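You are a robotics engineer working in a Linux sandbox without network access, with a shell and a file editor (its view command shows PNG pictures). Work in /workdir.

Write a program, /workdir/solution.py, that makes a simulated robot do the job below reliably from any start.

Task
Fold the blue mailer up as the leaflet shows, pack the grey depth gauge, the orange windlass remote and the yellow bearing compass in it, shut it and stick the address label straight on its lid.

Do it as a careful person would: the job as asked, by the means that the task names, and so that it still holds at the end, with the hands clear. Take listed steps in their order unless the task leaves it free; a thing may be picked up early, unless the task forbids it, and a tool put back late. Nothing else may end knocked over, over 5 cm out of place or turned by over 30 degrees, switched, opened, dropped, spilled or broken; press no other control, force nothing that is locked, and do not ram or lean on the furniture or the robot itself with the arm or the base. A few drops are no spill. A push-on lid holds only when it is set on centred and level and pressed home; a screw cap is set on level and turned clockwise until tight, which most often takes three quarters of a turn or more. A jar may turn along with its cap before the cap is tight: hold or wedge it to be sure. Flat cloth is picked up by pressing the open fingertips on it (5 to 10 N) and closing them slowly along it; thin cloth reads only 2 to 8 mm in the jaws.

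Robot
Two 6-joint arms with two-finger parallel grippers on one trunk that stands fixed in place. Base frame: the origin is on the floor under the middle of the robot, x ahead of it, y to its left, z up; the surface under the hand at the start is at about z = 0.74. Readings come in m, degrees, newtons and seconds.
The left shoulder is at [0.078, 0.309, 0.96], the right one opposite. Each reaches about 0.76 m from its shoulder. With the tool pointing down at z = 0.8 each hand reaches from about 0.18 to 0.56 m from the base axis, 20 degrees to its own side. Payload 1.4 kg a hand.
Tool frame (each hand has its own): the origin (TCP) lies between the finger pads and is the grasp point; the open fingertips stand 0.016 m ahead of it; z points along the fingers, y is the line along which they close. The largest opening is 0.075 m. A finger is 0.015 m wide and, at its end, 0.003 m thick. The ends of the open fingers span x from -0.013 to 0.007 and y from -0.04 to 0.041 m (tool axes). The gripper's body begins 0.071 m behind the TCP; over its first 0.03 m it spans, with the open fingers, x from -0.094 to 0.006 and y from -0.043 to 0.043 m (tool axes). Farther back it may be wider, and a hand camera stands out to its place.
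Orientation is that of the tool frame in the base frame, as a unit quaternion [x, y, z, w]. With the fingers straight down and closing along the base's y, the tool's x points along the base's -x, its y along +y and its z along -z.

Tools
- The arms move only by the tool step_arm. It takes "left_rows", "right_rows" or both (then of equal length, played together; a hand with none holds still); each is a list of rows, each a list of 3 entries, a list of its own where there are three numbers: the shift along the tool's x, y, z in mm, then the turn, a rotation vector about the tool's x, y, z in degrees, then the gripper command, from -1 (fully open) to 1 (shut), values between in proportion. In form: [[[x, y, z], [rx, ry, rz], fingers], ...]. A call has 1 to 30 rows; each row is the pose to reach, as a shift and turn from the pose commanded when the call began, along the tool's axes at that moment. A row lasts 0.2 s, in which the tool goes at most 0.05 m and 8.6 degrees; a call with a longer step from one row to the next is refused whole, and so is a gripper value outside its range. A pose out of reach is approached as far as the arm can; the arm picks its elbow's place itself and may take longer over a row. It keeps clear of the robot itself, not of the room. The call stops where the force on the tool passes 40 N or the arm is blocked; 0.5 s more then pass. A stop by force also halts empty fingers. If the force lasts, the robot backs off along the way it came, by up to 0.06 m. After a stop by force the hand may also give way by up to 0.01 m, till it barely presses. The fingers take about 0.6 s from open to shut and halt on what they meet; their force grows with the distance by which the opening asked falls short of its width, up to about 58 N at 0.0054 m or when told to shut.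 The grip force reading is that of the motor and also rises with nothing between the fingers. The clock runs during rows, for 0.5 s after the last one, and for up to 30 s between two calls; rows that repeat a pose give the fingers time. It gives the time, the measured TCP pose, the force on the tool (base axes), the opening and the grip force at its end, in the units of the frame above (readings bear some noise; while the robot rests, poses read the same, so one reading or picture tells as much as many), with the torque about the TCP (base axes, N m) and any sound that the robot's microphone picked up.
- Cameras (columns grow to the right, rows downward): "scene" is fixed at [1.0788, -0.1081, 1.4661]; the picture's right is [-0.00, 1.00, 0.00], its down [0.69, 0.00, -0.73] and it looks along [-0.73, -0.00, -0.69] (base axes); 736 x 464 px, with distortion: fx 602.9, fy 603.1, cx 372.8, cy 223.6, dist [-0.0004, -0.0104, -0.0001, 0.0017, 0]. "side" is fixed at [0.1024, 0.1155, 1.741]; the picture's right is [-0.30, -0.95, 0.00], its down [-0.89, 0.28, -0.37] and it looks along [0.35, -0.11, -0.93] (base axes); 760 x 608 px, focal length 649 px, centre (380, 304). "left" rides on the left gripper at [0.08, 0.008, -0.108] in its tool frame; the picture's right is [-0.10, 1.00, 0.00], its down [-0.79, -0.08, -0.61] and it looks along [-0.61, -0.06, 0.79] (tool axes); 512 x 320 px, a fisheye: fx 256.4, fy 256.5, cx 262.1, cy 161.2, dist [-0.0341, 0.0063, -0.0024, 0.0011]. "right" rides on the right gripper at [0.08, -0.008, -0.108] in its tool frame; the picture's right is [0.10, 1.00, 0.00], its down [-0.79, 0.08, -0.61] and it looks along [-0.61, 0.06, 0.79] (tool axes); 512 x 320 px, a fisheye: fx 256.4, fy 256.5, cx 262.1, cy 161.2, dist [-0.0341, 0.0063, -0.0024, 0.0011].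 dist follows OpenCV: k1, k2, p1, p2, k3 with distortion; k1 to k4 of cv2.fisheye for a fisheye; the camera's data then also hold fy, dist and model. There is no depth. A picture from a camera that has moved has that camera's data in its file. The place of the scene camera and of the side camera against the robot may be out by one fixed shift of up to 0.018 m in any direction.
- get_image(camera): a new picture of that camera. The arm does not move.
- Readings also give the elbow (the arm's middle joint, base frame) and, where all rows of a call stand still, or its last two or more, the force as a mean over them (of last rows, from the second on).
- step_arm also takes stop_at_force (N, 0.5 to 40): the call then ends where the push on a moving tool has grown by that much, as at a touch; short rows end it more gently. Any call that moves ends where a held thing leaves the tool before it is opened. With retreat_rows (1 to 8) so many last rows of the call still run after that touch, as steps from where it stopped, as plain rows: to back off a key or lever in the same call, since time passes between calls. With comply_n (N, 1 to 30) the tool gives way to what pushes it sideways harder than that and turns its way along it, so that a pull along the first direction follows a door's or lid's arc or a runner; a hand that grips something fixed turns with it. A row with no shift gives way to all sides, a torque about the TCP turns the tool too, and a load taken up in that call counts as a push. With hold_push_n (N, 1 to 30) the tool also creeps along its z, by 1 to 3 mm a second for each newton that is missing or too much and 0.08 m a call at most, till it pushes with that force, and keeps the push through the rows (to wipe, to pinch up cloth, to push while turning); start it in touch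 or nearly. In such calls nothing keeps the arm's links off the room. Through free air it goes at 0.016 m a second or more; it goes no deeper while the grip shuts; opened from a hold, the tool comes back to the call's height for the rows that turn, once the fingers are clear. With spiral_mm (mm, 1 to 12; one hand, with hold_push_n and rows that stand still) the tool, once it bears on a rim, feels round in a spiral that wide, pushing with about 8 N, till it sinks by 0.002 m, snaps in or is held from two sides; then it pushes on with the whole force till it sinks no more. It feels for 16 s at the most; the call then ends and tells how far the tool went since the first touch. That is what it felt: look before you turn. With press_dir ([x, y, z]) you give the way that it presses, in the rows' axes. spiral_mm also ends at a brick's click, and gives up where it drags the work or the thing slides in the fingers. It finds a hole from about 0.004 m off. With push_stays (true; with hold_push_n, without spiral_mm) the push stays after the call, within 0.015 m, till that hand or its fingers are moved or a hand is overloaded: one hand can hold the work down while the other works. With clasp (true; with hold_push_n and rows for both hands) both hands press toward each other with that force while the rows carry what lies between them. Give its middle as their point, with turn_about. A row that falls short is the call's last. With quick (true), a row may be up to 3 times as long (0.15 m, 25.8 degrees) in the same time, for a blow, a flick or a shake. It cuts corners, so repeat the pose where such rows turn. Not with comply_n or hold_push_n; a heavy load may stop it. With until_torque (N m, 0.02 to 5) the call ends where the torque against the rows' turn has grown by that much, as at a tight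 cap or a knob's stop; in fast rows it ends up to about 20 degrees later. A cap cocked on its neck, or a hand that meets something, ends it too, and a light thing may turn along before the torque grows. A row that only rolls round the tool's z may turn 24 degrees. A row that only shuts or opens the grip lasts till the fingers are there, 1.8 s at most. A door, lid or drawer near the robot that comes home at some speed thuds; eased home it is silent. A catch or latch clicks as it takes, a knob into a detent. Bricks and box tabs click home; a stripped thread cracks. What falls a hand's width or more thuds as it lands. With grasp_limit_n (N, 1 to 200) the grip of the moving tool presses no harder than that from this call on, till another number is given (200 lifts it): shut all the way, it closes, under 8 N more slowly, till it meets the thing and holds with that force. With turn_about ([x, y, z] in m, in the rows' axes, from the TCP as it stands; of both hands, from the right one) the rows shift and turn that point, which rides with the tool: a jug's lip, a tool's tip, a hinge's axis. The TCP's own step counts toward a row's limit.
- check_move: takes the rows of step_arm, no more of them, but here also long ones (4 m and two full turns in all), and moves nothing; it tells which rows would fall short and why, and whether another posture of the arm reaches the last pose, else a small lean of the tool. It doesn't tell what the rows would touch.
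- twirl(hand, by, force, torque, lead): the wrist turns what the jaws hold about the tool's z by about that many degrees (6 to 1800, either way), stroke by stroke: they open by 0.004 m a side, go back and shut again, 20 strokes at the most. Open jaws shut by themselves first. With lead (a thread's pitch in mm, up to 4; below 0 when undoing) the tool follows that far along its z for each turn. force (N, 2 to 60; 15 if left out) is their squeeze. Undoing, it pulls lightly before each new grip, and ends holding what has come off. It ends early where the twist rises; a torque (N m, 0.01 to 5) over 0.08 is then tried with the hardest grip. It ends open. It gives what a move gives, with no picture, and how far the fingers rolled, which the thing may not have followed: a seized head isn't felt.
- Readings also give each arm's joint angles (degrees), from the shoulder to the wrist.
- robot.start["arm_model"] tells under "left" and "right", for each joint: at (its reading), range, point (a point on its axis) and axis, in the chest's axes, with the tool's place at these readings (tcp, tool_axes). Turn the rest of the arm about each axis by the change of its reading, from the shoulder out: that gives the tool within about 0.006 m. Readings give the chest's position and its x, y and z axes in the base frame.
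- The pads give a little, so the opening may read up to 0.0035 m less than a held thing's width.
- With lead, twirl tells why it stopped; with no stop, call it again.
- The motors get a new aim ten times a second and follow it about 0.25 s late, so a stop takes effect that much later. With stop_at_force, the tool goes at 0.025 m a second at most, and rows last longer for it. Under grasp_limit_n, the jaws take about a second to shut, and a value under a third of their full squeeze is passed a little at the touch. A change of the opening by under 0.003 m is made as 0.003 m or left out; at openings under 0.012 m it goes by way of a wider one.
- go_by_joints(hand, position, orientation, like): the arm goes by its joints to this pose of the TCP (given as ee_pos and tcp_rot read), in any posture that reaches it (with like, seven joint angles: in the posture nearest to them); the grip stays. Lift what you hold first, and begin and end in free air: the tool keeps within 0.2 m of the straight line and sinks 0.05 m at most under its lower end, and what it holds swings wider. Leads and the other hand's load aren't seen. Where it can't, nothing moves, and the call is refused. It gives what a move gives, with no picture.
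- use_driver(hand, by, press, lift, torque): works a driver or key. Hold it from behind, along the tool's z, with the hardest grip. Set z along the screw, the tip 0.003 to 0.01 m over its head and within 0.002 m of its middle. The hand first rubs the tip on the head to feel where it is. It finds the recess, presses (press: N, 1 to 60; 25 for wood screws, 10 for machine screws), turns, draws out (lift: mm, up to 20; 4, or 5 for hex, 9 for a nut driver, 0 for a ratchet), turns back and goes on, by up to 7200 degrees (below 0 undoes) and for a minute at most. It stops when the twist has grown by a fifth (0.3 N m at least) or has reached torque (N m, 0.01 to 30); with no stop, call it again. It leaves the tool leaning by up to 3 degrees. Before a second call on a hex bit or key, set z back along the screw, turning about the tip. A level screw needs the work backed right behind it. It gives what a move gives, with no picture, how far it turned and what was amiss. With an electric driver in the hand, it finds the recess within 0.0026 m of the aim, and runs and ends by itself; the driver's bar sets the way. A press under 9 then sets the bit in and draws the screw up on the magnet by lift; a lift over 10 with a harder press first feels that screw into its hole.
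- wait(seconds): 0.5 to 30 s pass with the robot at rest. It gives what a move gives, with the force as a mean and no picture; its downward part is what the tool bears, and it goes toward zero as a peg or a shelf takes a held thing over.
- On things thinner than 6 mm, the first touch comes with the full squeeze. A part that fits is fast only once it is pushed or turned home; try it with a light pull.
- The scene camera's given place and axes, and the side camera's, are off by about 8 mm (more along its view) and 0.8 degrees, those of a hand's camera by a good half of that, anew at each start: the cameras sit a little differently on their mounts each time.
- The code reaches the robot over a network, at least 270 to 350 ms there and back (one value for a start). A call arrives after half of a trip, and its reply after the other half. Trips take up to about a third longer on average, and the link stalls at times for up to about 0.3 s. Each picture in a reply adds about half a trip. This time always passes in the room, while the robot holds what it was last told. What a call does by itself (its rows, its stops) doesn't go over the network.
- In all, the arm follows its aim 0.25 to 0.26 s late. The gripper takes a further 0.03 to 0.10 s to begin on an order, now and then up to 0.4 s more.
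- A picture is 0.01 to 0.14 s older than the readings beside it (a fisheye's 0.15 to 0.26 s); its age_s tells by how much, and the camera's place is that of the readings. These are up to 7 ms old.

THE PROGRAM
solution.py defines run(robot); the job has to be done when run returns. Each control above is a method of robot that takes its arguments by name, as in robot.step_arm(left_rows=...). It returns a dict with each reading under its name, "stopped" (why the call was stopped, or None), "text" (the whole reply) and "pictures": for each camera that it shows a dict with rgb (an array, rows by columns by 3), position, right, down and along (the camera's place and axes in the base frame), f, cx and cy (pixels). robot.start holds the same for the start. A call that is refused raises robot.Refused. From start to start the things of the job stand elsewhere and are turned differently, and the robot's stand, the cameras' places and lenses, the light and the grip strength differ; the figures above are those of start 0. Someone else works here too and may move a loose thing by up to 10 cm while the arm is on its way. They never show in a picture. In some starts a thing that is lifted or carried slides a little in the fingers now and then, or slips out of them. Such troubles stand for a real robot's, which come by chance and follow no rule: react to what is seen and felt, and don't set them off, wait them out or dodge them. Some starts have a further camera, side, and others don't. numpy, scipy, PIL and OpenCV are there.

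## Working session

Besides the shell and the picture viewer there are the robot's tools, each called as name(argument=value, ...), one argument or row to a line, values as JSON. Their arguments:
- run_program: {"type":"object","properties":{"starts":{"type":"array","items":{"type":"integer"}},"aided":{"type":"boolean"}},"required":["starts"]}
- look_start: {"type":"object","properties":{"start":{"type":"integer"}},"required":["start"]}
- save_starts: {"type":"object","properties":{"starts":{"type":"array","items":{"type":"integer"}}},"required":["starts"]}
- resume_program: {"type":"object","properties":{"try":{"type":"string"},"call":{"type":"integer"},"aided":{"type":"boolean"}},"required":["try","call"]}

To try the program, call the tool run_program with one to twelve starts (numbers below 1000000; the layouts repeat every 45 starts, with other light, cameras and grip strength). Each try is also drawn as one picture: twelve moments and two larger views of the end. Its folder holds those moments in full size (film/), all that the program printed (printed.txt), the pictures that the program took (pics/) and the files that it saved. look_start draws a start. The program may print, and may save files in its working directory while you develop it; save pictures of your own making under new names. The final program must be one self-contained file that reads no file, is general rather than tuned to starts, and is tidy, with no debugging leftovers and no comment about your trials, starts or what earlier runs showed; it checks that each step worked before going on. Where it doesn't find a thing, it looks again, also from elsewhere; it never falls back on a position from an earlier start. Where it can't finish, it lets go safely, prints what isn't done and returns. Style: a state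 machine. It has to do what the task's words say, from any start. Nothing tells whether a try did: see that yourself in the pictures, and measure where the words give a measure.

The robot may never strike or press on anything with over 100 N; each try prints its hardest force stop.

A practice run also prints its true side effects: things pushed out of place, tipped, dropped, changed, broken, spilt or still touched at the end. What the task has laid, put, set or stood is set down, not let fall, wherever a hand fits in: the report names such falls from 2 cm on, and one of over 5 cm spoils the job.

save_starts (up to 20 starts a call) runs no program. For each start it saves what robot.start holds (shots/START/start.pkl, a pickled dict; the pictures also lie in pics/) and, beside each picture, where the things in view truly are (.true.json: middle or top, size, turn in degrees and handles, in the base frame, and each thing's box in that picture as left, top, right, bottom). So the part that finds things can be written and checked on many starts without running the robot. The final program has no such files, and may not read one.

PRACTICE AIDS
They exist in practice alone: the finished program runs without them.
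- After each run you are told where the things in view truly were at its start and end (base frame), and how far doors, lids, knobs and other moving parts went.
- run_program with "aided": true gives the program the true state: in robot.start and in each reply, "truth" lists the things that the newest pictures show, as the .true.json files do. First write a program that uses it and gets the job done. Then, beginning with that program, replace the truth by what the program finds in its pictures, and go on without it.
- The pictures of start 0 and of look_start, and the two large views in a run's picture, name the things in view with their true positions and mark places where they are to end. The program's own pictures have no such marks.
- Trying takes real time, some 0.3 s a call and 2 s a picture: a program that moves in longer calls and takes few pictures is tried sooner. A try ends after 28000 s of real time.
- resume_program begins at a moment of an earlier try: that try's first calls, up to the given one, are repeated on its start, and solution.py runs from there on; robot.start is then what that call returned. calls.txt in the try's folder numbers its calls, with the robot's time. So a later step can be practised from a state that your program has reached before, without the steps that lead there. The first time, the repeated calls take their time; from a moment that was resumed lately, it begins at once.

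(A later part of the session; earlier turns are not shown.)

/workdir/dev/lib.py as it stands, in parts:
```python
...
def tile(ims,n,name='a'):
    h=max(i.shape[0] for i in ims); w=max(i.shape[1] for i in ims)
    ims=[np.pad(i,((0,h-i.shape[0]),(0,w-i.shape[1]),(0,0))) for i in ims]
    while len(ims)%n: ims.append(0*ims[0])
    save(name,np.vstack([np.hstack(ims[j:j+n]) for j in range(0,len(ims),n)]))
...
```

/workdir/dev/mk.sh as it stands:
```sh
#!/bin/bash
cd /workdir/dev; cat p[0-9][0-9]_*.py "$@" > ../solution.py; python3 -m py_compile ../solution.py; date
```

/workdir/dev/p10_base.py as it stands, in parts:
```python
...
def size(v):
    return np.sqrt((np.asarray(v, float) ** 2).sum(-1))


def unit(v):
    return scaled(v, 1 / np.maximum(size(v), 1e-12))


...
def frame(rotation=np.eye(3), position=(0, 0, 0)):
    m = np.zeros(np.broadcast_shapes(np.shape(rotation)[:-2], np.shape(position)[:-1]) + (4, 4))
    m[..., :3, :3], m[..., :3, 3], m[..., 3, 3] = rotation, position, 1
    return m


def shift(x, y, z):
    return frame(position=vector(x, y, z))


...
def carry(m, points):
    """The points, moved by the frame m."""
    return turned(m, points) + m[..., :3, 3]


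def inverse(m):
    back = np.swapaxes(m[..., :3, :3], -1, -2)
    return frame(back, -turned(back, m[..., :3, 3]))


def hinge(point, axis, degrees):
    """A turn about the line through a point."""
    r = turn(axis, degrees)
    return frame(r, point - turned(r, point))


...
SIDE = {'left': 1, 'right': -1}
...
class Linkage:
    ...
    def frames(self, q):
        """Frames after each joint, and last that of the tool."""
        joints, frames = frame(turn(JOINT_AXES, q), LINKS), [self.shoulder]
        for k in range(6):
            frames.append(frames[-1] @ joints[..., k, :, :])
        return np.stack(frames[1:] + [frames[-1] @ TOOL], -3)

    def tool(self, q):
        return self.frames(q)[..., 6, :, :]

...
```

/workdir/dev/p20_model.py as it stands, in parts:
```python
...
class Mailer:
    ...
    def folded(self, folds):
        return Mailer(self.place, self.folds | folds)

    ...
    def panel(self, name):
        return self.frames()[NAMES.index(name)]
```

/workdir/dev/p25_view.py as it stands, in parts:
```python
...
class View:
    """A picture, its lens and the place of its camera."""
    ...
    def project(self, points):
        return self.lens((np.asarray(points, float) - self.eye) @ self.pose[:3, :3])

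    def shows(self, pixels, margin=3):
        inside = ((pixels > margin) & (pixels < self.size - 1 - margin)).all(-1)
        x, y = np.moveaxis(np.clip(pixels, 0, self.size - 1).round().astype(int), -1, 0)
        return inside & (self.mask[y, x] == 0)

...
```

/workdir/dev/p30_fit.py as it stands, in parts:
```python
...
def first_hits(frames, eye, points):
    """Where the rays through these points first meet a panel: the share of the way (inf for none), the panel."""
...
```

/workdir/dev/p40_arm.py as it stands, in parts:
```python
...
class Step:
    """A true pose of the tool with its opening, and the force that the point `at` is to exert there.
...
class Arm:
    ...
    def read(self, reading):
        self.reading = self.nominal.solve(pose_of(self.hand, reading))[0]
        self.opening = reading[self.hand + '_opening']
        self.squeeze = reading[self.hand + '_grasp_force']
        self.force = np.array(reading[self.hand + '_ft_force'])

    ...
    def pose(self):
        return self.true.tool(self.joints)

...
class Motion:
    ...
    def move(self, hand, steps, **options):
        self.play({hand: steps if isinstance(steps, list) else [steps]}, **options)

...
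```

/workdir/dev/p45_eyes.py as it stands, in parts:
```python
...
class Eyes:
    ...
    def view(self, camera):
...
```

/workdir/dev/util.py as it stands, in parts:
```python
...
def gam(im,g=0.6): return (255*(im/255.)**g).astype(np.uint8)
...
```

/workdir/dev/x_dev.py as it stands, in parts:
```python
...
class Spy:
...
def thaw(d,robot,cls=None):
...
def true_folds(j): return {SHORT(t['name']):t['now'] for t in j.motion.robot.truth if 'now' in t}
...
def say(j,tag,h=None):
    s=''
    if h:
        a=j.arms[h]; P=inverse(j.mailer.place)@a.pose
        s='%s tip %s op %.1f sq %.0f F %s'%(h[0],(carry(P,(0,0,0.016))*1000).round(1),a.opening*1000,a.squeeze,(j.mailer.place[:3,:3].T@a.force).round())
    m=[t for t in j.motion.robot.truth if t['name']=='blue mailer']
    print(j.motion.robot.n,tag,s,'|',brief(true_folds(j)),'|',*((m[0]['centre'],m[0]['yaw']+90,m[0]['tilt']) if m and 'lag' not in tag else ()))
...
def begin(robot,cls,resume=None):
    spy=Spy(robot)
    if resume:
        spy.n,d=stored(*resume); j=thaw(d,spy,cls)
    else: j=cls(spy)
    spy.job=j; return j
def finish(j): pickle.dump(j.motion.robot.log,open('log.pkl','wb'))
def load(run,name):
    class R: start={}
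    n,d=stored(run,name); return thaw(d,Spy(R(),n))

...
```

```bash
cd /workdir && cut -c1-170 runs/036*/printed.txt | head -30; echo; cut -c1-170 runs/037*/printed.txt | head -32; cat dev/e21.py | head -30
```

```text
328 let go l tip [ 31.6 101.9  22.6] op 10.6 sq 3 F [-1. -1.  1.] | Louter=90 Linner=120 LbackE=90 Ltop=59 LfrontE=90 RfrontE=70 RbackE=83 Rinner=14 | [0.4, -0.037, 0.742
331 gone l tip [ 32.8 100.4  23. ] op 10.6 sq 3 F [-1. -0. -0.] | Louter=90 Linner=120 LbackE=90 Ltop=60 LfrontE=90 RfrontE=70 RbackE=83 back=83 front=86 | [0.399, -0.038
334 press 0 l tip [34.  99.9 20.8] op 10.6 sq 3 F [-2.  2.  2.] | Louter=90 Linner=119 LbackE=90 Ltop=60 LfrontE=90 RfrontE=70 RbackE=83 back=83 front=86 | [0.4, -0.038, 
337 press 2 l tip [ 33.3 100.2  19.9] op 10.6 sq 2 F [-3.  3.  8.] | Louter=90 Linner=119 LbackE=90 Ltop=61 LfrontE=90 RfrontE=70 RbackE=83 back=83 front=86 | [0.4, -0.03
340 press 6 l tip [33.  99.9 19.3] op 10.6 sq 2 F [-4.  2. 14.] | Louter=90 Linner=119 LbackE=90 Ltop=61 LfrontE=90 RfrontE=70 RbackE=83 back=83 front=86 | [0.4, -0.039, 
343 press 10 l tip [31.8 99.8 18.4] op 10.6 sq 2 F [-5.  0. 18.] | Louter=90 Linner=118 LbackE=90 Ltop=61 LfrontE=90 RfrontE=70 RbackE=83 back=83 front=86 | [0.4, -0.039,
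346 press 14 l tip [31.3 99.6 17.5] op 10.6 sq 2 F [-5.  1. 22.] | Louter=90 Linner=118 LbackE=90 Ltop=62 LfrontE=90 RfrontE=70 RbackE=83 back=83 front=86 | [0.4, -0.039,
349 press 18 l tip [30.4 99.7 16.9] op 10.6 sq 3 F [-6.  2. 25.] | Louter=90 Linner=117 LbackE=90 Ltop=63 LfrontE=90 RfrontE=70 RbackE=83 back=83 front=86 | [0.4, -0.039,
352 press 24 l tip [ 27.5 102.   11.4] op 10.6 sq 4 F [-5.  2. 28.] | Louter=90 Linner=116 LbackE=90 Ltop=64 LfrontE=90 RfrontE=70 RbackE=83 back=83 front=86 | [0.4, -0.0
355 press 30 l tip [ 25.3 103.5   8.9] op 10.6 sq 3 F [-4.  0. 33.] | Louter=90 Linner=116 LbackE=90 Ltop=64 LfrontE=90 RfrontE=70 RbackE=83 back=83 front=86 | [0.4, -0.0
358 squeeze l tip [ 27.3 103.1  10.5] op 9.5 sq 22 F [-6.  3. 30.] | Louter=90 Linner=114 LbackE=90 Ltop=66 LfrontE=90 RfrontE=70 RbackE=83 back=83 front=86 | [0.401, -0.
361 up l tip [35.8 98.7 21.9] op 10.3 sq 4 F [-0. -0. -0.] | Louter=90 Linner=115 LbackE=90 Ltop=65 LfrontE=90 RfrontE=70 RbackE=83 back=83 front=86 | [0.402, -0.039, 0.7
364 open l tip [37. 96. 23.] op 30.4 sq 0 F [-1. -1. -0.] | Linner=110 Louter=90 LbackE=90 Ltop=54 LfrontE=90 RfrontE=71 RbackE=83 back=81 front=86 | [0.402, -0.037, 0.74
367 away l tip [ 39.  100.7  92.6] op 30.0 sq 0 F [-0.  0.  0.] | Linner=67 RfrontE=70 Ltop=31 LbackE=85 Louter=64 LfrontE=87 front=84 | [0.396, -0.034, 0.741] 14.0 0
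CHECKPOINT rolled 367 t 769.5

328 back l tip [ 31.7 102.1  22.4] op 10.6 sq 3 F [-2.  1.  4.] | Louter=90 Linner=120 LbackE=90 Ltop=59 RbackE=84 LfrontE=90 RfrontE=70 Rinner=14 | [0.399, -0.037, 0.742
None
331 back l tip [ 31.8 102.2  22.5] op 10.6 sq 3 F [-1.  2.  3.] | Louter=90 Linner=120 LbackE=90 Ltop=60 RbackE=84 LfrontE=90 RfrontE=70 Rinner=14 | [0.399, -0.037, 0.743
None
334 back l tip [ 31.9 102.2  22.6] op 10.6 sq 3 F [-2.  2.  3.] | Louter=90 Linner=119 LbackE=90 Ltop=60 RbackE=84 LfrontE=90 RfrontE=70 Rinner=14 | [0.399, -0.037, 0.743
None
337 press 0 l tip [ 32.9 102.1  21. ] op 10.6 sq 3 F [-3.  2.  6.] | Louter=90 Linner=119 LbackE=90 Ltop=61 RbackE=84 LfrontE=90 RfrontE=70 Rinner=14 | [0.399, -0.037, 0.
None
340 press 2 l tip [ 32.7 102.1  20.1] op 10.6 sq 3 F [-3.  2.  9.] | Louter=90 Linner=119 LbackE=90 Ltop=61 RbackE=84 LfrontE=90 RfrontE=70 Rinner=14 | [0.399, -0.037, 0.
None
343 press 6 l tip [ 32.5 102.2  19.7] op 11.0 sq 3 F [-3.  3. 12.] | Louter=90 Linner=118 LbackE=90 Ltop=62 RbackE=84 LfrontE=90 RfrontE=70 Rinner=14 | [0.399, -0.037, 0.
None
346 press 10 l tip [ 31.6 101.8  18.8] op 10.6 sq 3 F [-3.  1. 18.] | Louter=90 Linner=118 LbackE=90 Ltop=62 RbackE=84 LfrontE=90 RfrontE=70 Rinner=14 | [0.399, -0.037, 0
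None
349 press 14 l tip [ 31.3 101.4  18.3] op 10.6 sq 3 F [-4.  4. 24.] | Louter=90 Linner=117 LbackE=90 Ltop=63 RbackE=84 LfrontE=90 RfrontE=69 Rinner=14 | [0.399, -0.037, 0
None
352 press 18 l tip [ 30.4 101.4  17.1] op 11.0 sq 5 F [-4.  2. 26.] | Louter=90 Linner=116 LbackE=90 Ltop=64 RbackE=84 LfrontE=90 RfrontE=69 Rinner=14 | [0.399, -0.037, 0
None
355 press 24 l tip [ 27.3 104.6  11.4] op 11.0 sq 5 F [-2.  2. 28.] | Louter=90 Linner=116 LbackE=90 Ltop=64 RbackE=84 LfrontE=90 RfrontE=69 Rinner=14 | [0.399, -0.037, 0
None
358 press 30 l tip [ 25.6 105.1   9.8] op 11.0 sq 5 F [-4.  1. 34.] | Louter=90 Linner=115 LbackE=90 Ltop=65 RbackE=84 LfrontE=90 RfrontE=69 Rinner=14 | [0.399, -0.037, 0
None
361 squeeze l tip [ 28.1 103.2  11.8] op 10.3 sq 30 F [-5.  7. 31.] | Louter=90 Linner=115 LbackE=90 Ltop=65 RbackE=84 LfrontE=90 RfrontE=69 Rinner=14 | [0.399, -0.037, 0
None
364 up l tip [ 34.7 100.9  22.6] op 10.3 sq 15 F [-3.  3.  1.] | Louter=90 Linner=120 LbackE=90 Ltop=59 RbackE=84 LfrontE=90 RfrontE=69 Rinner=14 | [0.398, -0.037, 0.743]
None
367 open l tip [34.7 98.6 23.2] op 29.6 sq 0 F [-2.  0.  1.] | Louter=90 Linner=112 LbackE=90 Ltop=53 RbackE=83 LfrontE=90 RfrontE=68 back=82 | [0.398, -0.036, 0.743] 11.
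82.2
370 away l tip [ 40.3 102.1  90.6] op 29.6 sq 0 F [-0. -1. -1.] | Linner=74 RbackE=83 RfrontE=67 Ltop=37 LbackE=86 Louter=52 LfrontE=87 | [0.397, -0.034, 0.743] 11.0 1
None
CHECKPOINT rolled 370 t 770.5
def run(robot):
    j=begin(robot,Workplace,('035','lean'))
    try:
        h='left'; side='left'; flip=1
        base=Flap(j.mailer.folded({'left outer':0}),'left outer')
        card=j.mailer.folded({'left outer':90,'left top':90,'left inner':90})
        def seat(lean,along,up,force=0):
            R=base.axes@leaning(-90*flip,0,lean)
            at=base.point(along,-0.0034,0.0685+up)
            return Step(tool_at(R,at,(0.006,0,-0.071)),0.0098,-force*Z,at,card,['left outer','left top','left inner'],0.011)
        def st(tag): j.eyes.view('scene'); j.eyes.view('left'); say(j,tag,h)
        r=j.arms['right']; P=r.pose; r.resync()
        j.motion.move('right',[Step(P,0.02)]*3,grasp_limit_n=200); st('let go')
        j.motion.move('right',[Step(backed_off(P,0.06),0.02)],speed=0.01); st('gone')
        for up,f in((0.006,0),(0.003,2),(0.002,6),(0.001,10),(0,14),(0,18),(0,24),(0,30)):
            j.motion.move(h,[seat(-46,-0.03,up,f)]*2,slips=5,speed=0.003); st('press %d'%f)
        s=seat(-46,-0.03,0,24); s.told=0.007; j.motion.move(h,[s]*2); st('squeeze')
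        s=seat(-46,-0.03,0.01)
        j.motion.move(h,s,slips=5); st('up')
        j.motion.move(h,[Step(s.pose,0.03)]*2,grasp_limit_n=200); st('open')
        j.motion.move(h,[Step(shift(0,0,0.07)@s.pose,0.03)]*2); st('away')
        j.mailer=card; checkpoint(j,'rolled')
    finally: finish(j)
```

```bash
cd /workdir/dev && head -4 ../runs/041*/printed.txt | cut -c1-200; cat > e25.py <<'E'
def run(robot):
    j=begin(robot,Workplace,('041',313))
    try:
        h='left'; P=j.arms[h].meant; at=carry(P,(0.006,0,-0.071))
        def st(tag):
            j.eyes.view('side'); F=true_folds(j); say(j,tag+' %s'%[F.get('left '+k) for k in('outer','top','inner')],h)
        for f,o in ((12,0.0145),(12,0.0105),(12,0.0145),(12,0.0105),(20,0.0145),(20,0.0105),(20,0.0145),(20,0.0105)):
            j.motion.move(h,[Step(P,o,-f*Z,at)]*3,slips=5); st('f %d o %.1f'%(f,o*1000))
        j.motion.move(h,[Step(P,0.0105),Step(P,0.024),Step(P,0.024),Step(shift(0,0,0.075)@P,0.024)],slips=5,speed=0.015); st('away')
        j.eyes.view('left')
    finally: finish(j)
E
./mk.sh x_dev.py x_do.py e25.py
```

```text
  look ['scene', 'left'] q 0.75 [ 0.386 -0.032] 
279 alone r tip [  36.1 -101.5   42. ] op 1.9 sq 59 F [1. 0. 9.] | RbackE=80 RfrontE=87 front=88 back=92 LfrontE=87 LbackE=86 | [0.4, -0.03, 0.742] 16.0 0
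CHECKPOINT held 279 t 681.7
[ -0.014   0.014  -4.896  24.615   4.923 -22.241  -0.028] [2.9 1.7 2.  1.6 2.  0.4 1. ]
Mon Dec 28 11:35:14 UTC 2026
```

resume_program(
  try="041_start14",
  call=313,
  aided=true,
)

```text
start 14: the program ran to its end; ended at 764 s after 19 calls; force stops 0; side effects: ml box right back ear is still touched; picture: runs/042_start14/film.png
truly, at the start (base frame, m): blue mailer middle [0.394, -0.033, 0.741], turned -76.0 degrees; grey depth gauge middle [0.628, 0.269, 0.758], turned -97.0 degrees; blue mailer inside top [0.397, -0.032, 0.743], turned -76.0 degrees; orange windlass remote middle [0.538, 0.275, 0.758], turned -90.0 degrees; yellow bearing compass middle [0.454, 0.281, 0.758], turned -94.0 degrees; address label middle [0.533, -0.335, 0.815], turned -53.0 degrees; blue mailer front wall middle [0.302, -0.057, 0.741], turned to 0.0 degrees (shut 90.0, open 0.0); blue mailer right front ear middle [0.334, -0.18, 0.741], turned to -0.0 degrees (shut 90.0, open 0.0); blue mailer right outer wall middle [0.427, -0.166, 0.741], turned to 0.0 degrees (shut 90.0, open 0.0); blue mailer right wall top middle [0.436, -0.202, 0.741], turned to 0.0 degrees (shut 90.0, open 0.0); blue mailer right inner wall middle [0.445, -0.237, 0.741], turned to 0.0 degrees (shut 90.0, open 0.0); blue mailer left front ear middle [0.271, 0.067, 0.741], turned to -0.0 degrees (shut 90.0, open 0.0); blue mailer right back ear middle [0.516, -0.134, 0.741], turned to 0.0 degrees (shut 90.0, open 0.0); blue mailer back wall middle [0.486, -0.01, 0.741], turned to -0.0 degrees (shut 90.0, open 0.0); blue mailer left outer wall middle [0.36, 0.099, 0.741], turned to 0.0 degrees (shut 90.0, open 0.0); blue mailer left wall top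 middle [0.351, 0.135, 0.741], turned to 0.0 degrees (shut 90.0, open 0.0)
truly, at the end (base frame, m): blue mailer middle [0.41, -0.024, 0.743], turned -80.0 degrees; grey depth gauge middle [0.628, 0.269, 0.758], turned -97.0 degrees; orange windlass remote middle [0.538, 0.275, 0.758], turned -90.0 degrees; yellow bearing compass middle [0.454, 0.281, 0.758], turned -94.0 degrees; address label middle [0.533, -0.335, 0.815], turned -53.0 degrees; blue mailer right back ear middle [0.462, -0.124, 0.774], turned to 75.8 degrees (shut 90.0, open 0.0); blue mailer left inner wall middle [0.389, 0.086, 0.81], turned to 78.0 degrees (shut 90.0, open 0.0); blue mailer right front ear middle [0.393, -0.131, 0.775], turned to 87.1 degrees (shut 90.0, open 0.0); blue mailer left wall top middle [0.383, 0.117, 0.801], turned to 38.7 degrees (shut 90.0, open 0.0); blue mailer right outer wall middle [0.434, -0.159, 0.742], turned to 0.8 degrees (shut 90.0, open 0.0); blue mailer left back ear middle [0.424, 0.081, 0.776], turned to 87.8 degrees (shut 90.0, open 0.0); blue mailer left front ear middle [0.357, 0.068, 0.777], turned to 87.4 degrees (shut 90.0, open 0.0); blue mailer left lid wing middle [0.449, 0.1, 0.872], turned to -1.5 degrees (shut 90.0, open 0.0); blue mailer left outer wall middle [0.387, 0.097, 0.771], turned to 51.5 degrees (shut 90.0, open 0.0); blue mailer right lid wing middle [0.49, -0.13, 0.87], turned to 0.3 degrees (shut 90.0, open 0.0); blue mailer right wall top middle [0.441, -0.195, 0.742], turned to -0.7 degrees (shut 90.0, open 0.0)
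truly, parts that move: blue mailer front wall turns from 90 (shut) to 0 (open) degrees: 0 at the start, 0 to 88 on the way, 87.8 at the end; blue mailer right front ear turns from 90 (shut) to 0 (open) degrees: -0 at the start, -0 to 87.2 on the way, 87.1 at the end; blue mailer right outer wall turns from 90 (shut) to 0 (open) degrees: 0 at the start, 0 to 0.9 on the way, 0.8 at the end; blue mailer right wall top turns from 90 (shut) to 0 (open) degrees: 0 at the start, -0.7 to 0 on the way, -0.7 at the end; blue mailer right inner wall turns from 90 (shut) to 0 (open) degrees: 0 at the start, 0 to 13.5 on the way, 13.5 at the end; blue mailer left front ear turns from 90 (shut) to 0 (open) degrees: -0 at the start, -0 to 90.1 on the way, 87.4 at the end; blue mailer right back ear turns from 90 (shut) to 0 (open) degrees: 0 at the start, 0 to 82.5 on the way, 75.8 at the end; blue mailer back wall turns from 90 (shut) to 0 (open) degrees: -0 at the start, -0 to 92.2 on the way, 92.2 at the end
315 f 12 o 14.5 [90.2, 59.9, 116.2] l tip [31.  98.7 18.6] op 14.8 sq 2 F [-4.  3. 19.] | Louter=90 Linner=116 RbackE=77 LfrontE=90 Ltop=60 LbackE=90 RfrontE=87 Rinner=14 | [0.415, -0.032, 0.742] 9.0 0
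317 f 12 o 10.5 [90.4, 61.5, 118.1] l tip [31.4 99.9 18.2] op 11.8 sq 12 F [-4.  4. 20.] | Louter=90 Linner=118 RbackE=77 LfrontE=90 Ltop=62 LbackE=90 RfrontE=87 Rinner=14 | [0.415, -0.033, 0.742] 9.0 0
319 f 12 o 14.5 [90.2, 62.2, 114.3] l tip [31.5 98.8 18.4] op 14.8 sq 2 F [-5.  1. 18.] | Louter=90 Linner=114 RbackE=76 LfrontE=90 Ltop=62 LbackE=90 RfrontE=87 Rinner=14 | [0.415, -0.032, 0.742] 9.0 0
321 f 12 o 10.5 [90.4, 63.8, 116.0] l tip [31.3 99.6 18.3] op 11.8 sq 12 F [-3.  5. 20.] | Louter=90 Linner=116 RbackE=77 LfrontE=90 Ltop=64 LbackE=90 RfrontE=87 Rinner=14 | [0.415, -0.033, 0.742] 9.0 0
323 f 20 o 14.5 [90.2, 67.1, 112.3] l tip [30.  98.2 16.2] op 16.0 sq 3 F [-5.  2. 27.] | Louter=90 Linner=112 RbackE=76 LfrontE=90 Ltop=67 LbackE=90 RfrontE=87 Rinner=14 | [0.415, -0.032, 0.742] 9.0 0
325 f 20 o 10.5 [90.1, 67.9, 112.0] l tip [30.2 99.8 16.2] op 12.2 sq 13 F [-4.  4. 27.] | Louter=90 Linner=112 RbackE=76 LfrontE=90 Ltop=68 LbackE=90 RfrontE=87 Rinner=14 | [0.415, -0.032, 0.742] 9.0 0
327 f 20 o 14.5 [90.0, 69.0, 110.9] l tip [30.3 99.6 16.2] op 12.9 sq 3 F [-4.  2. 26.] | Louter=90 Linner=111 RbackE=76 LfrontE=90 Ltop=69 LbackE=90 RfrontE=87 Rinner=14 | [0.415, -0.032, 0.742] 9.0 0
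329 f 20 o 10.5 [90.0, 69.2, 110.8] l tip [30.5 99.8 16.3] op 12.2 sq 15 F [-5.  4. 26.] | Louter=90 Linner=111 RbackE=76 LfrontE=90 Ltop=69 LbackE=90 RfrontE=87 Rinner=14 | [0.415, -0.032, 0.742] 9.0 0
331 away [51.6, None, 78.0] l tip [ 35.6 101.4  85.5] op 23.9 sq 0 F [-1. -0. -0.] | RbackE=76 Linner=78 RfrontE=87 LbackE=88 LfrontE=87 Lwing=-2 Louter=52 Rinner=14 | [0.41, -0.024, 0.743] 10.0 1
```

```bash
cd /workdir/dev && cat zoom.py; cat util.py | head -30; ls ../runs/042*/pics ../runs/041*/pics ../runs/040*/pics | head -80
```

```text
from util import *
import sys
d=sorted(glob.glob('../runs/*'))[-1]
L=pickle.load(open(d+'/log.pkl','rb'))
sel=eval('L['+sys.argv[1]+']') if len(sys.argv)>1 else L
ims=[]
for l in sel:
    im=l['pic']['rgb']
    if l['cam'] in('scene','side'):
        p=proj(l['pic'],np.array([0.39,-0.04,0.8])); x=int(np.clip(p[0]-160,0,im.shape[1]-320)); y=int(np.clip(p[1]-100,0,im.shape[0]-200)); im=im[y:y+200,x:x+320]
    else: im=im[40:240,96:416]
    im=cv2.resize(im,(512,320),interpolation=cv2.INTER_CUBIC); cv2.putText(im,str(l['tag']),(5,20),0,0.6,(0,255,0),2); ims.append(im)
n=3 if len(ims)>4 else 2
while len(ims)%n: ims.append(0*ims[0])
save('a',gam(np.vstack([np.hstack(ims[j:j+n]) for j in range(0,len(ims),n)]),0.75))
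import json,glob,pickle,os
import numpy as np, cv2
from scipy.spatial.transform import Rotation as Rot
np.set_printoptions(precision=4,suppress=True,linewidth=200)
def truth(i):
    T={}
    for f in glob.glob(f'/workdir/shots/{i}/pics/*.true.json'):
        for t in json.load(open(f))['things']: T[t['name']]=t
    return T
def start(i): return pickle.load(open(f'/workdir/shots/{i}/start.pkl','rb'))
def loadpic(path):
    d=json.load(open(path[:-4]+'.json'))
    d={k:(np.array(v) if isinstance(v,list) else v) for k,v in d.items()}
    d['rgb']=cv2.imread(path)[:,:,::-1].copy()
    return d
def save(name,rgb): cv2.imwrite('/workdir/v/'+name+'.png',np.ascontiguousarray(rgb[:,:,::-1]) if rgb.ndim==3 else rgb)
def gam(im,g=0.6): return (255*(im/255.)**g).astype(np.uint8)
def proj(c,P):
    R=np.array([c['right'],c['down'],c['along']]); X=(np.asarray(P)-c['position'])@R.T
    fx=c['f']; fy=c.get('fy',fx); d=c.get('dist')
    if c.get('model')=='fisheye':
        r=np.hypot(X[...,0],X[...,1])+1e-12; t=np.arctan2(r,X[...,2]); t2=t*t
        s=t*(1+t2*(d[0]+t2*(d[1]+t2*(d[2]+t2*d[3]))))/r
        x,y=X[...,0]*s,X[...,1]*s
    else:
        x,y=X[...,0]/X[...,2],X[...,1]/X[...,2]
        if d is not None:
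            r2=x*x+y*y; k=1+r2*(d[0]+r2*(d[1]+r2*d[4]))
            x,y=x*k+2*d[2]*x*y+d[3]*(r2+2*x*x), y*k+d[2]*(r2+2*y*y)+2*d[3]*x*y
    return np.stack([fx*x+c['cx'],fy*y+c['cy']],-1)
../runs/040_start14/pics:
276_scene.json
276_scene.png
286_right.json
286_right.png
292_scene.json
292_scene.png
293_left.json
293_left.png
296_right.json
296_right.png
297_scene.json
297_scene.png
302_right.json
302_right.png
309_scene.json
309_scene.png
310_left.json
310_left.png
313_right.json
313_right.png
314_scene.json
314_scene.png
316_right.json
316_right.png
322_scene.json
322_scene.png
323_left.json
323_left.png
325_scene.json
325_scene.png
326_left.json
326_left.png

../runs/041_start14/pics:
329_left.json
329_left.png
331_scene.json
331_scene.png
332_left.json
332_left.png
336_left.json
336_left.png
344_scene.json
344_scene.png
348_scene.json
348_scene.png
352_scene.json
352_scene.png
356_scene.json
356_scene.png
359_scene.json
359_scene.png
362_scene.json
362_scene.png
364_scene.json
364_scene.png
366_scene.json
366_scene.png
368_scene.json
368_scene.png
370_left.json
370_left.png
371_scene.json
371_scene.png
373_right.json
373_right.png
374_left.json
374_left.png

../runs/042_start14/pics:
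369_scene.json
369_scene.png
371_side.json
371_side.png
373_side.json
373_side.png
375_side.json
375_side.png
377_side.json
```

```bash
cd /workdir/dev && python3 - <<'E'
from lib import *
ims=[]
for f in ['041_start14/pics/332_left.png','041_start14/pics/370_left.png','041_start14/pics/374_left.png']+[x[8:] for x in sorted(glob.glob('../runs/042*/pics/*left.png'))[-1:]]:
    im=cv2.imread('../runs/'+f)[:,:,::-1]
    ims.append(cv2.resize(gam(im,0.6),None,fx=1.4,fy=1.4,interpolation=cv2.INTER_CUBIC))
tile(ims,2)
E
```

```text
(no output)
```

View /workdir/v/a.png

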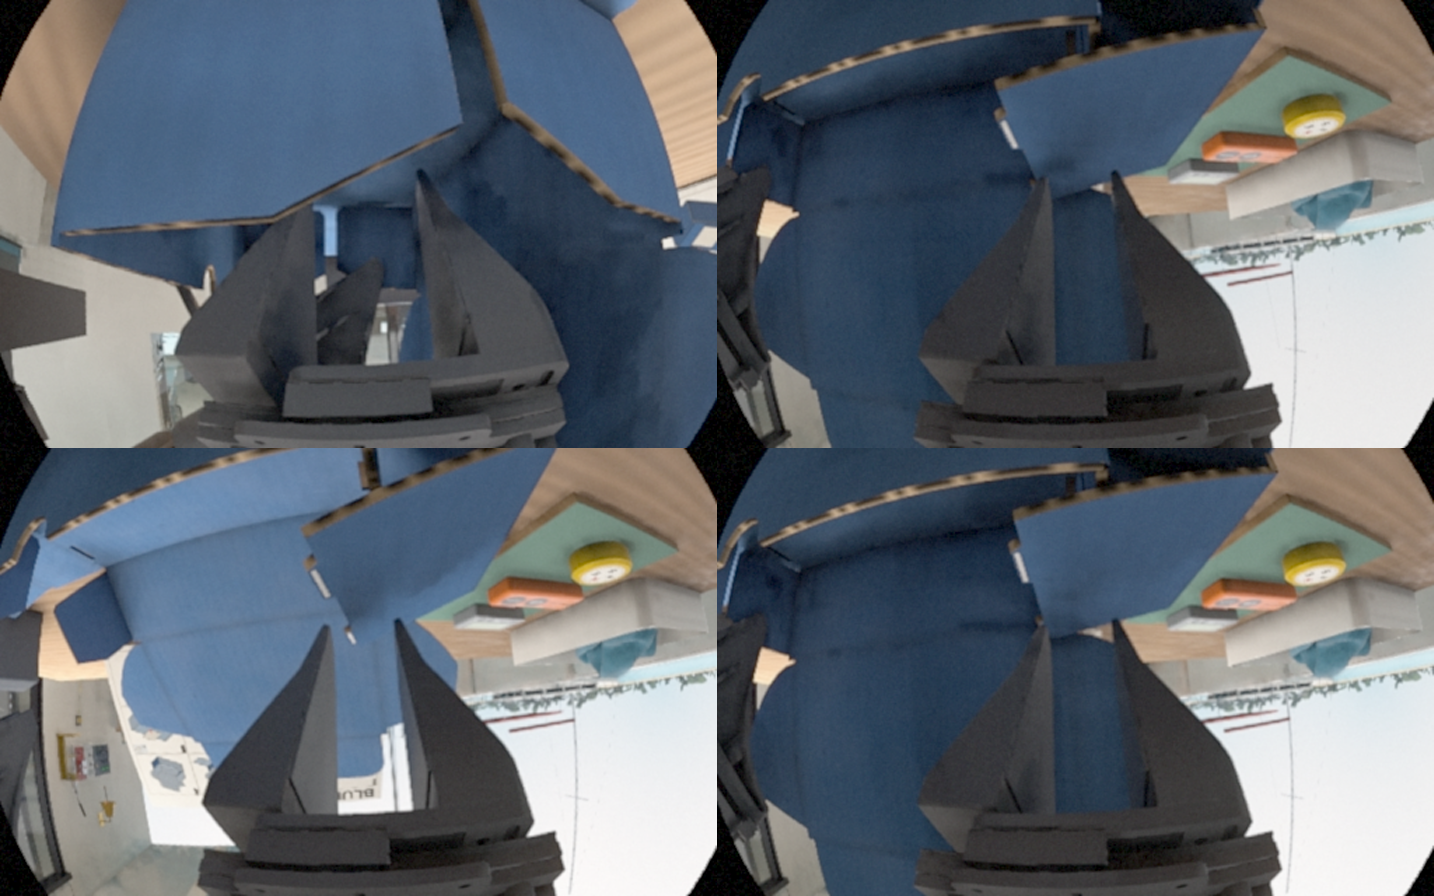

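```bash
cd /workdir/dev && python3 - <<'E'
from lib import *
C=[];D=[]
for f in sorted(glob.glob('../runs/0[23]*/log.pkl')):
    try: L=pickle.load(open(f,'rb'))
    except Exception as e: continue
    for l in L:
        if not isinstance(l,dict) or 'state' not in l or l['cam'] not in SIDE: continue
        try:
            class R: start={}
            j=thaw(l['state'],Spy(R()))
            v=View(l['pic']); a=j.arms[l['cam']]
            v.pose=a.pose@inverse(a.nominal.tool(a.reading))@v.pose@a.mount
        except Exception as e: continue
        m=j.mailer; fr=m.frames()
        for s in(1,-1):
          for u in(-.032,.032):
            for lst,p in((C,carry(m.place,(u,s*.0965,.003))),(D,carry(m.panel(('left' if s>0 else 'right')+' inner'),(u,s*.244,.0015)))):
                px=v.project(p[None])
                if v.shows(px,40)[0] and first_hits(fr,v.eye,p[None])[0][0]>0.97 and px[0,1]<150:
                    lst.append((size(p-v.eye)/max(0.2,abs(unit(p-v.eye)[2])),f,l['n'],px[0],v.rgb))
ims=[]
for lst in(C,D):
  lst.sort(key=lambda c:c[0])
  for c in lst[:16:2]:
    x,y=c[3].astype(int); im=np.pad(c[4],((50,50),(50,50),(0,0)))[y+10:y+90,x+10:x+90]
    ims.append(cv2.resize(gam(im,0.7),None,fx=4,fy=4,interpolation=cv2.INTER_CUBIC)); print(c[:3])
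tile(ims,4)
E
```

```text
(np.float64(0.15869267189725075), '../runs/022_start14/log.pkl', 43)
(np.float64(0.1650093536440012), '../runs/027_start14/log.pkl', 45)
(np.float64(0.1676915686661353), '../runs/024_start14/log.pkl', 47)
(np.float64(0.176393809943741), '../runs/024_start14/log.pkl', 47)
(np.float64(0.18139210861371588), '../runs/028_start14/log.pkl', 100)
(np.float64(0.18249754890556447), '../runs/030_start14/log.pkl', 183)
(np.float64(0.18558604072289234), '../runs/023_start14/log.pkl', 111)
(np.float64(0.18818209119628213), '../runs/023_start14/log.pkl', 53)
(np.float64(0.11450041502078721), '../runs/028_start14/log.pkl', 76)
(np.float64(0.15279991022286346), '../runs/027_start14/log.pkl', 35)
(np.float64(0.17808944432869322), '../runs/032_start14/log.pkl', 274)
(np.float64(0.19324069001529323), '../runs/026_start14/log.pkl', 139)
(np.float64(0.21052657210037395), '../runs/038_start14/log.pkl', 263)
(np.float64(0.2262087888167415), '../runs/027_start14/log.pkl', 55)
(np.float64(0.23113670626790075), '../runs/028_start14/log.pkl', 46)
(np.float64(0.25153261438874236), '../runs/026_start14/log.pkl', 147)
```

View /workdir/v/a.png

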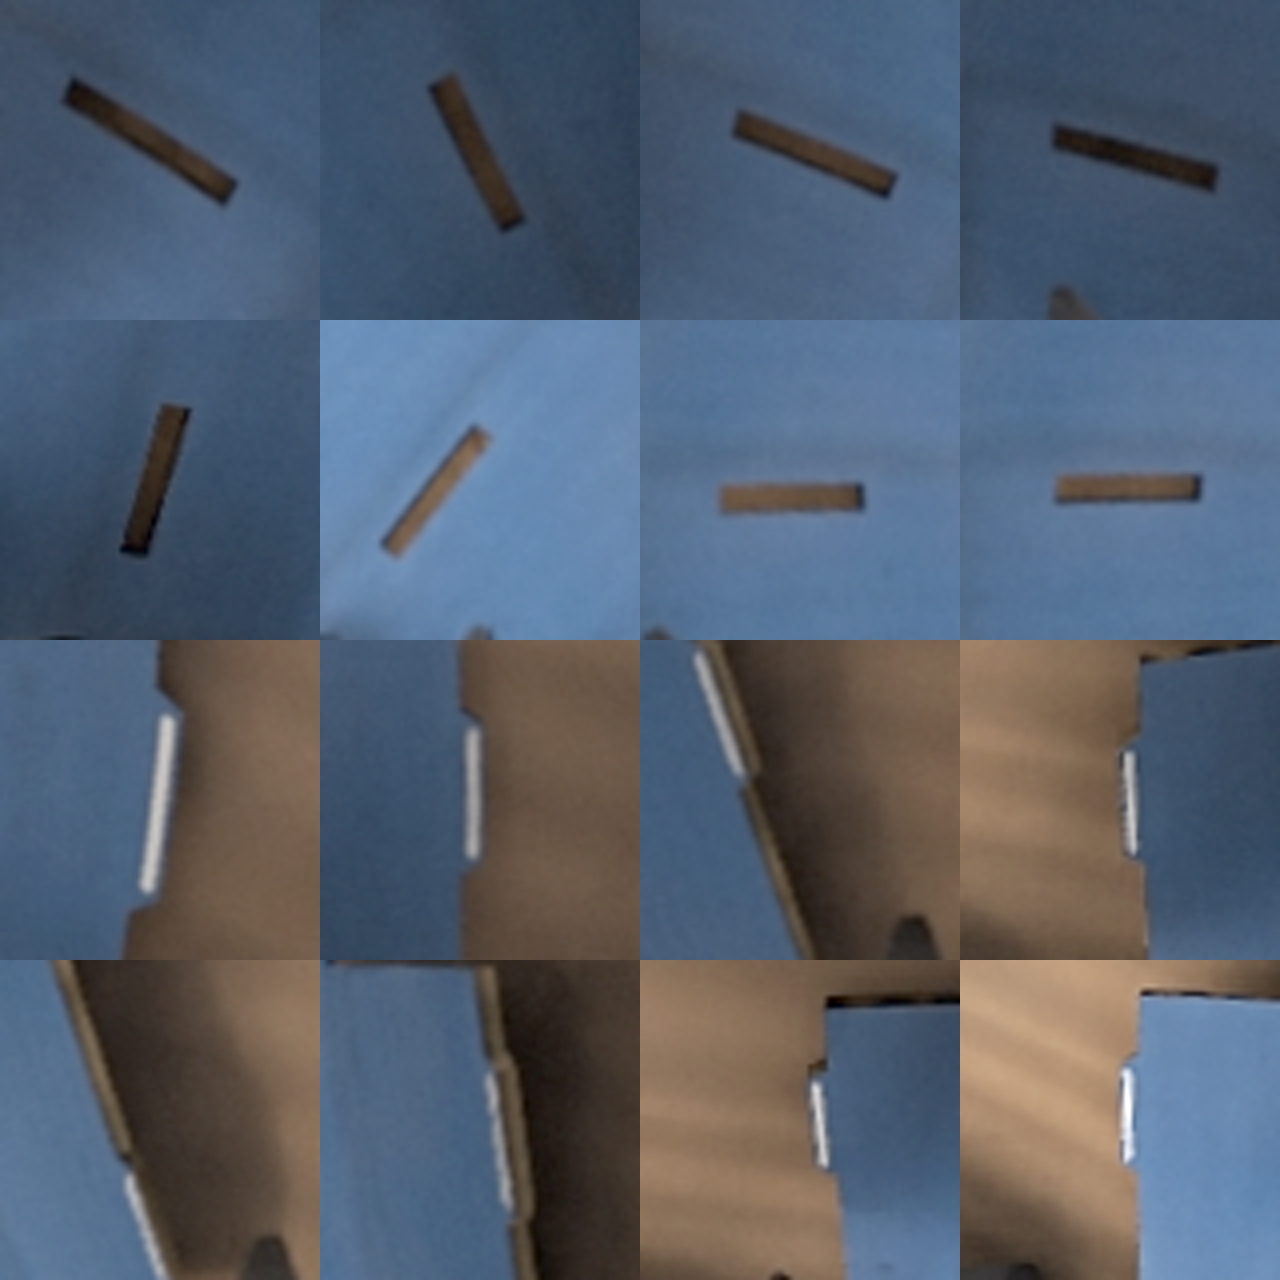

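```bash
cd /workdir/dev && cat > e25.py <<'E'
def run(robot):
    j=begin(robot,Workplace,('042',325))
    try:
        h='left'; P=j.arms[h].meant; at=carry(P,(0.006,0,-0.071)); U,V=j.mailer.place[:3,0],j.mailer.place[:3,1]
        def st(tag):
            j.eyes.view('left'); F=true_folds(j); A=[F.get('left '+k,0) for k in('outer','top','inner')]
            a=j.arms[h]; Q=inverse(j.mailer.place)@a.pose
            print(j.motion.robot.n,tag,A,(carry(j.mailer.folded(F).panel('left inner'),(0,0.246,0.0015))-j.mailer.place[:3,3])@j.mailer.place[:3,:3]*1000,F.get('back'),F.get('front'),'op %.1f sq %.0f'%(a.opening*1000,a.squeeze),(j.mailer.place[:3,:3].T@a.force).round(),(carry(Q,(0.006,0,-0.071))*1000).round(1),Q[:3,2].round(2))
        def go(tag,f,o,du=0,dv=0,roll=0,lean=0):
            T=frame(position=du*U+dv*V)@hinge(at,U,roll)@hinge(at,V,lean)
            j.motion.move(h,[Step(T@P,o,-f*Z,carry(T,at))]*2,slips=5,speed=0.004,rate=2); st(tag)
        go('open',16,0.016)
        go('v+',16,0.016,dv=0.015); go('v-',16,0.016,dv=-0.015); go('v+',16,0.016,dv=0.015); go('0',16,0.016)
        go('roll+',16,0.016,roll=6); go('roll-',16,0.016,roll=-6); go('0',16,0.016)
        go('lean+',16,0.016,lean=8); go('lean-',16,0.016,lean=-8); go('0',16,0.016)
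        go('f27',27,0.016); go('f8',8,0.016); go('f2',2,0.016)
    finally: finish(j)
E
./mk.sh x_dev.py x_do.py e25.py
```

```text
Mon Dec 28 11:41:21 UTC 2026
```

resume_program(
  try="042_start14",
  call=325,
  aided=true,
)

```text
start 14: the program ran to its end; ended at 793 s after 30 calls; force stops 0; side effects: ml box right back ear is still touched; ml box left side is still touched; ml box left inner is still touched; ml box left roll is still touched; picture: runs/043_start14/film.png
truly, at the start (base frame, m): blue mailer middle [0.394, -0.033, 0.741], turned -76.0 degrees; grey depth gauge middle [0.628, 0.269, 0.758], turned -97.0 degrees; blue mailer inside top [0.397, -0.032, 0.743], turned -76.0 degrees; orange windlass remote middle [0.538, 0.275, 0.758], turned -90.0 degrees; yellow bearing compass middle [0.454, 0.281, 0.758], turned -94.0 degrees; address label middle [0.533, -0.335, 0.815], turned -53.0 degrees; blue mailer front wall middle [0.302, -0.057, 0.741], turned to 0.0 degrees (shut 90.0, open 0.0); blue mailer right front ear middle [0.334, -0.18, 0.741], turned to -0.0 degrees (shut 90.0, open 0.0); blue mailer right outer wall middle [0.427, -0.166, 0.741], turned to 0.0 degrees (shut 90.0, open 0.0); blue mailer right wall top middle [0.436, -0.202, 0.741], turned to 0.0 degrees (shut 90.0, open 0.0); blue mailer right inner wall middle [0.445, -0.237, 0.741], turned to 0.0 degrees (shut 90.0, open 0.0); blue mailer left front ear middle [0.271, 0.067, 0.741], turned to -0.0 degrees (shut 90.0, open 0.0); blue mailer right back ear middle [0.516, -0.134, 0.741], turned to 0.0 degrees (shut 90.0, open 0.0); blue mailer back wall middle [0.486, -0.01, 0.741], turned to -0.0 degrees (shut 90.0, open 0.0); blue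 mailer left outer wall middle [0.36, 0.099, 0.741], turned to 0.0 degrees (shut 90.0, open 0.0); blue mailer left wall top middle [0.351, 0.135, 0.741], turned to 0.0 degrees (shut 90.0, open 0.0)
truly, at the end (base frame, m): blue mailer middle [0.417, -0.034, 0.741], turned -82.0 degrees; grey depth gauge middle [0.628, 0.269, 0.758], turned -97.0 degrees; orange windlass remote middle [0.538, 0.275, 0.758], turned -90.0 degrees; yellow bearing compass middle [0.454, 0.281, 0.758], turned -94.0 degrees; address label middle [0.533, -0.335, 0.815], turned -53.0 degrees; blue mailer left outer wall middle [0.402, 0.068, 0.775], turned to 90.4 degrees (shut 90.0, open 0.0); blue mailer left inner wall middle [0.404, 0.059, 0.778], turned to 106.5 degrees (shut 90.0, open 0.0); blue mailer right back ear middle [0.466, -0.134, 0.773], turned to 76.8 degrees (shut 90.0, open 0.0); blue mailer left front ear middle [0.368, 0.06, 0.775], turned to 90.1 degrees (shut 90.0, open 0.0); blue mailer left wall top middle [0.403, 0.065, 0.81], turned to 69.0 degrees (shut 90.0, open 0.0); blue mailer right front ear middle [0.397, -0.139, 0.775], turned to 87.1 degrees (shut 90.0, open 0.0); blue mailer right outer wall middle [0.437, -0.169, 0.742], turned to 0.2 degrees (shut 90.0, open 0.0); blue mailer right lid wing middle [0.494, -0.141, 0.869], turned to 0.3 degrees (shut 90.0, open 0.0); blue mailer right wall top middle [0.442, -0.206, 0.742], turned to -0.7 degrees (shut 90.0, open 0.0); blue mailer right inner wall middle [0.448, -0.241, 0.749], turned to 13.5 degrees (shut 90.0, open 0.0); blue mailer front wall middle [0.355, -0.043, 0.775], turned to 87.9 degrees (shut 90.0, open 0.0)
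truly, parts that move: blue mailer front wall turns from 90 (shut) to 0 (open) degrees: 0 at the start, 0 to 88 on the way, 87.9 at the end; blue mailer right front ear turns from 90 (shut) to 0 (open) degrees: -0 at the start, -0 to 87.2 on the way, 87.1 at the end; blue mailer right outer wall turns from 90 (shut) to 0 (open) degrees: 0 at the start, 0 to 0.2 on the way, 0.2 at the end; blue mailer right wall top turns from 90 (shut) to 0 (open) degrees: 0 at the start, -0.7 to 0 on the way, -0.7 at the end; blue mailer right inner wall turns from 90 (shut) to 0 (open) degrees: 0 at the start, 0 to 13.5 on the way, 13.5 at the end; blue mailer left front ear turns from 90 (shut) to 0 (open) degrees: -0 at the start, -0 to 91.2 on the way, 90.1 at the end; blue mailer right back ear turns from 90 (shut) to 0 (open) degrees: 0 at the start, 0 to 76.9 on the way, 76.8 at the end; blue mailer back wall turns from 90 (shut) to 0 (open) degrees: -0 at the start, -0 to -0 on the way, -0 at the end
327 open [89.8, 69.3, 106.3] [ 0.    91.656  2.247] None 87.9 op 16.3 sq 1 [-4.  2. 20.] [-35.7  97.8  73.7] [ 0.73 -0.01 -0.69]
329 v+ [89.5, 69.9, 103.2] [ 0.    88.645  2.564] None 87.9 op 16.0 sq 0 [-2. -3. 17.] [-35.2 101.1  73.9] [ 0.72 -0.05 -0.69]
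331 v- [90.4, 68.7, 108.1] [ 0.    93.114  2.106] None 87.9 op 17.5 sq 13 [-3.  5. 23.] [-35.   95.2  73.4] [ 0.72  0.03 -0.7 ]
  !! 332 stopped in row 4 (left hand): the held thing left the tool; the commanded pose is now the measured one ["left joints allow a turn about the tool's z of: [180.0, -60.0]", 'stopped in row 4 (left hand): the held thing left the tool; the commanded pose is now the measured one']
334 v+ [89.7, 64.9, 109.0] [ 0.    89.828  2.945] None 87.9 op 15.2 sq 0 [-2. -3. 17.] [-33.9 100.7  74.3] [ 0.72 -0.07 -0.69]
336 0 [89.8, 70.3, 104.8] [-0.    91.015  2.187] None 87.9 op 16.7 sq 7 [-2.  3. 22.] [-33.9  97.   73.4] [ 0.71 -0.02 -0.7 ]
338 roll+ [89.9, 69.2, 109.6] [-0.    95.501  2.043] None 87.9 op 16.7 sq 8 [-1.  2. 20.] [-33.3  95.1  73.1] [ 0.71  0.04 -0.7 ]
  !! 339 stopped in row 3 (left hand): the held thing left the tool; the commanded pose is now the measured one ["left joints allow a turn about the tool's z of: [180.0, -60.0]", 'stopped in row 3 (left hand): the held thing left the tool; the commanded pose is now the measured one']
341 roll- [89.6, 70.5, 104.7] [ 0.    91.129  2.197] None 87.9 op 15.2 sq 0 [-4. -0. 22.] [-32.   98.4  73.6] [ 0.73 -0.07 -0.68]
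343 0 [90.4, 69.3, 105.8] [-0.    91.049  2.17 ] None 87.9 op 16.3 sq 7 [-2.  3. 21.] [-32.3  96.1  73.2] [ 0.71 -0.03 -0.7 ]
345 lean+ [90.4, 69.3, 105.9] [-0.    91.169  2.161] None 87.9 op 16.0 sq 2 [-2.  2. 21.] [-30.9  96.2  74.1] [ 0.62 -0.03 -0.78]
347 lean- [90.3, 69.3, 106.0] [ 0.    91.29   2.172] None None op 15.6 sq 2 [-1.  1. 18.] [-33.9  95.4  73.1] [ 0.79 -0.04 -0.61]
349 0 [90.4, 69.2, 106.1] [-0.    91.293  2.163] None 87.9 op 16.0 sq 4 [-1.  4. 19.] [-31.7  95.6  73.2] [ 0.73 -0.02 -0.69]
351 f27 [90.4, 69.3, 106.1] [ 0.    91.408  2.143] None 87.9 op 16.0 sq 4 [-2.  2. 28.] [-35.8  99.2  67. ] [ 0.71 -0.01 -0.71]
353 f8 [90.4, 69.1, 106.3] [-0.    91.417  2.165] None 87.9 op 16.0 sq 4 [-3.  2. 14.] [-29.8  95.3  74.6] [ 0.72 -0.02 -0.69]
355 f2 [90.4, 69.0, 106.4] [-0.    91.421  2.176] None 87.9 op 16.0 sq 4 [1. 2. 8.] [-28.7  95.3  76.4] [ 0.72 -0.02 -0.69]
```

```bash
cd /workdir/dev && python3 - <<'E'
s=open('e25.py').read()
s=s.replace("('042',325)","('043',338)")
a=s.index("        go('open'"); b=s.index("    finally")
s=s[:a]+'''        for r in (0.7,1.4,2.1,2.8,3.5,4.5,6,8,6,4,3,2,1,0): go('roll %.1f'%r,22,0.016,roll=r)
'''+s[b:]
open('e25.py','w').write(s)
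E
./mk.sh x_dev.py x_do.py e25.py
```

```text
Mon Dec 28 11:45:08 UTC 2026
```

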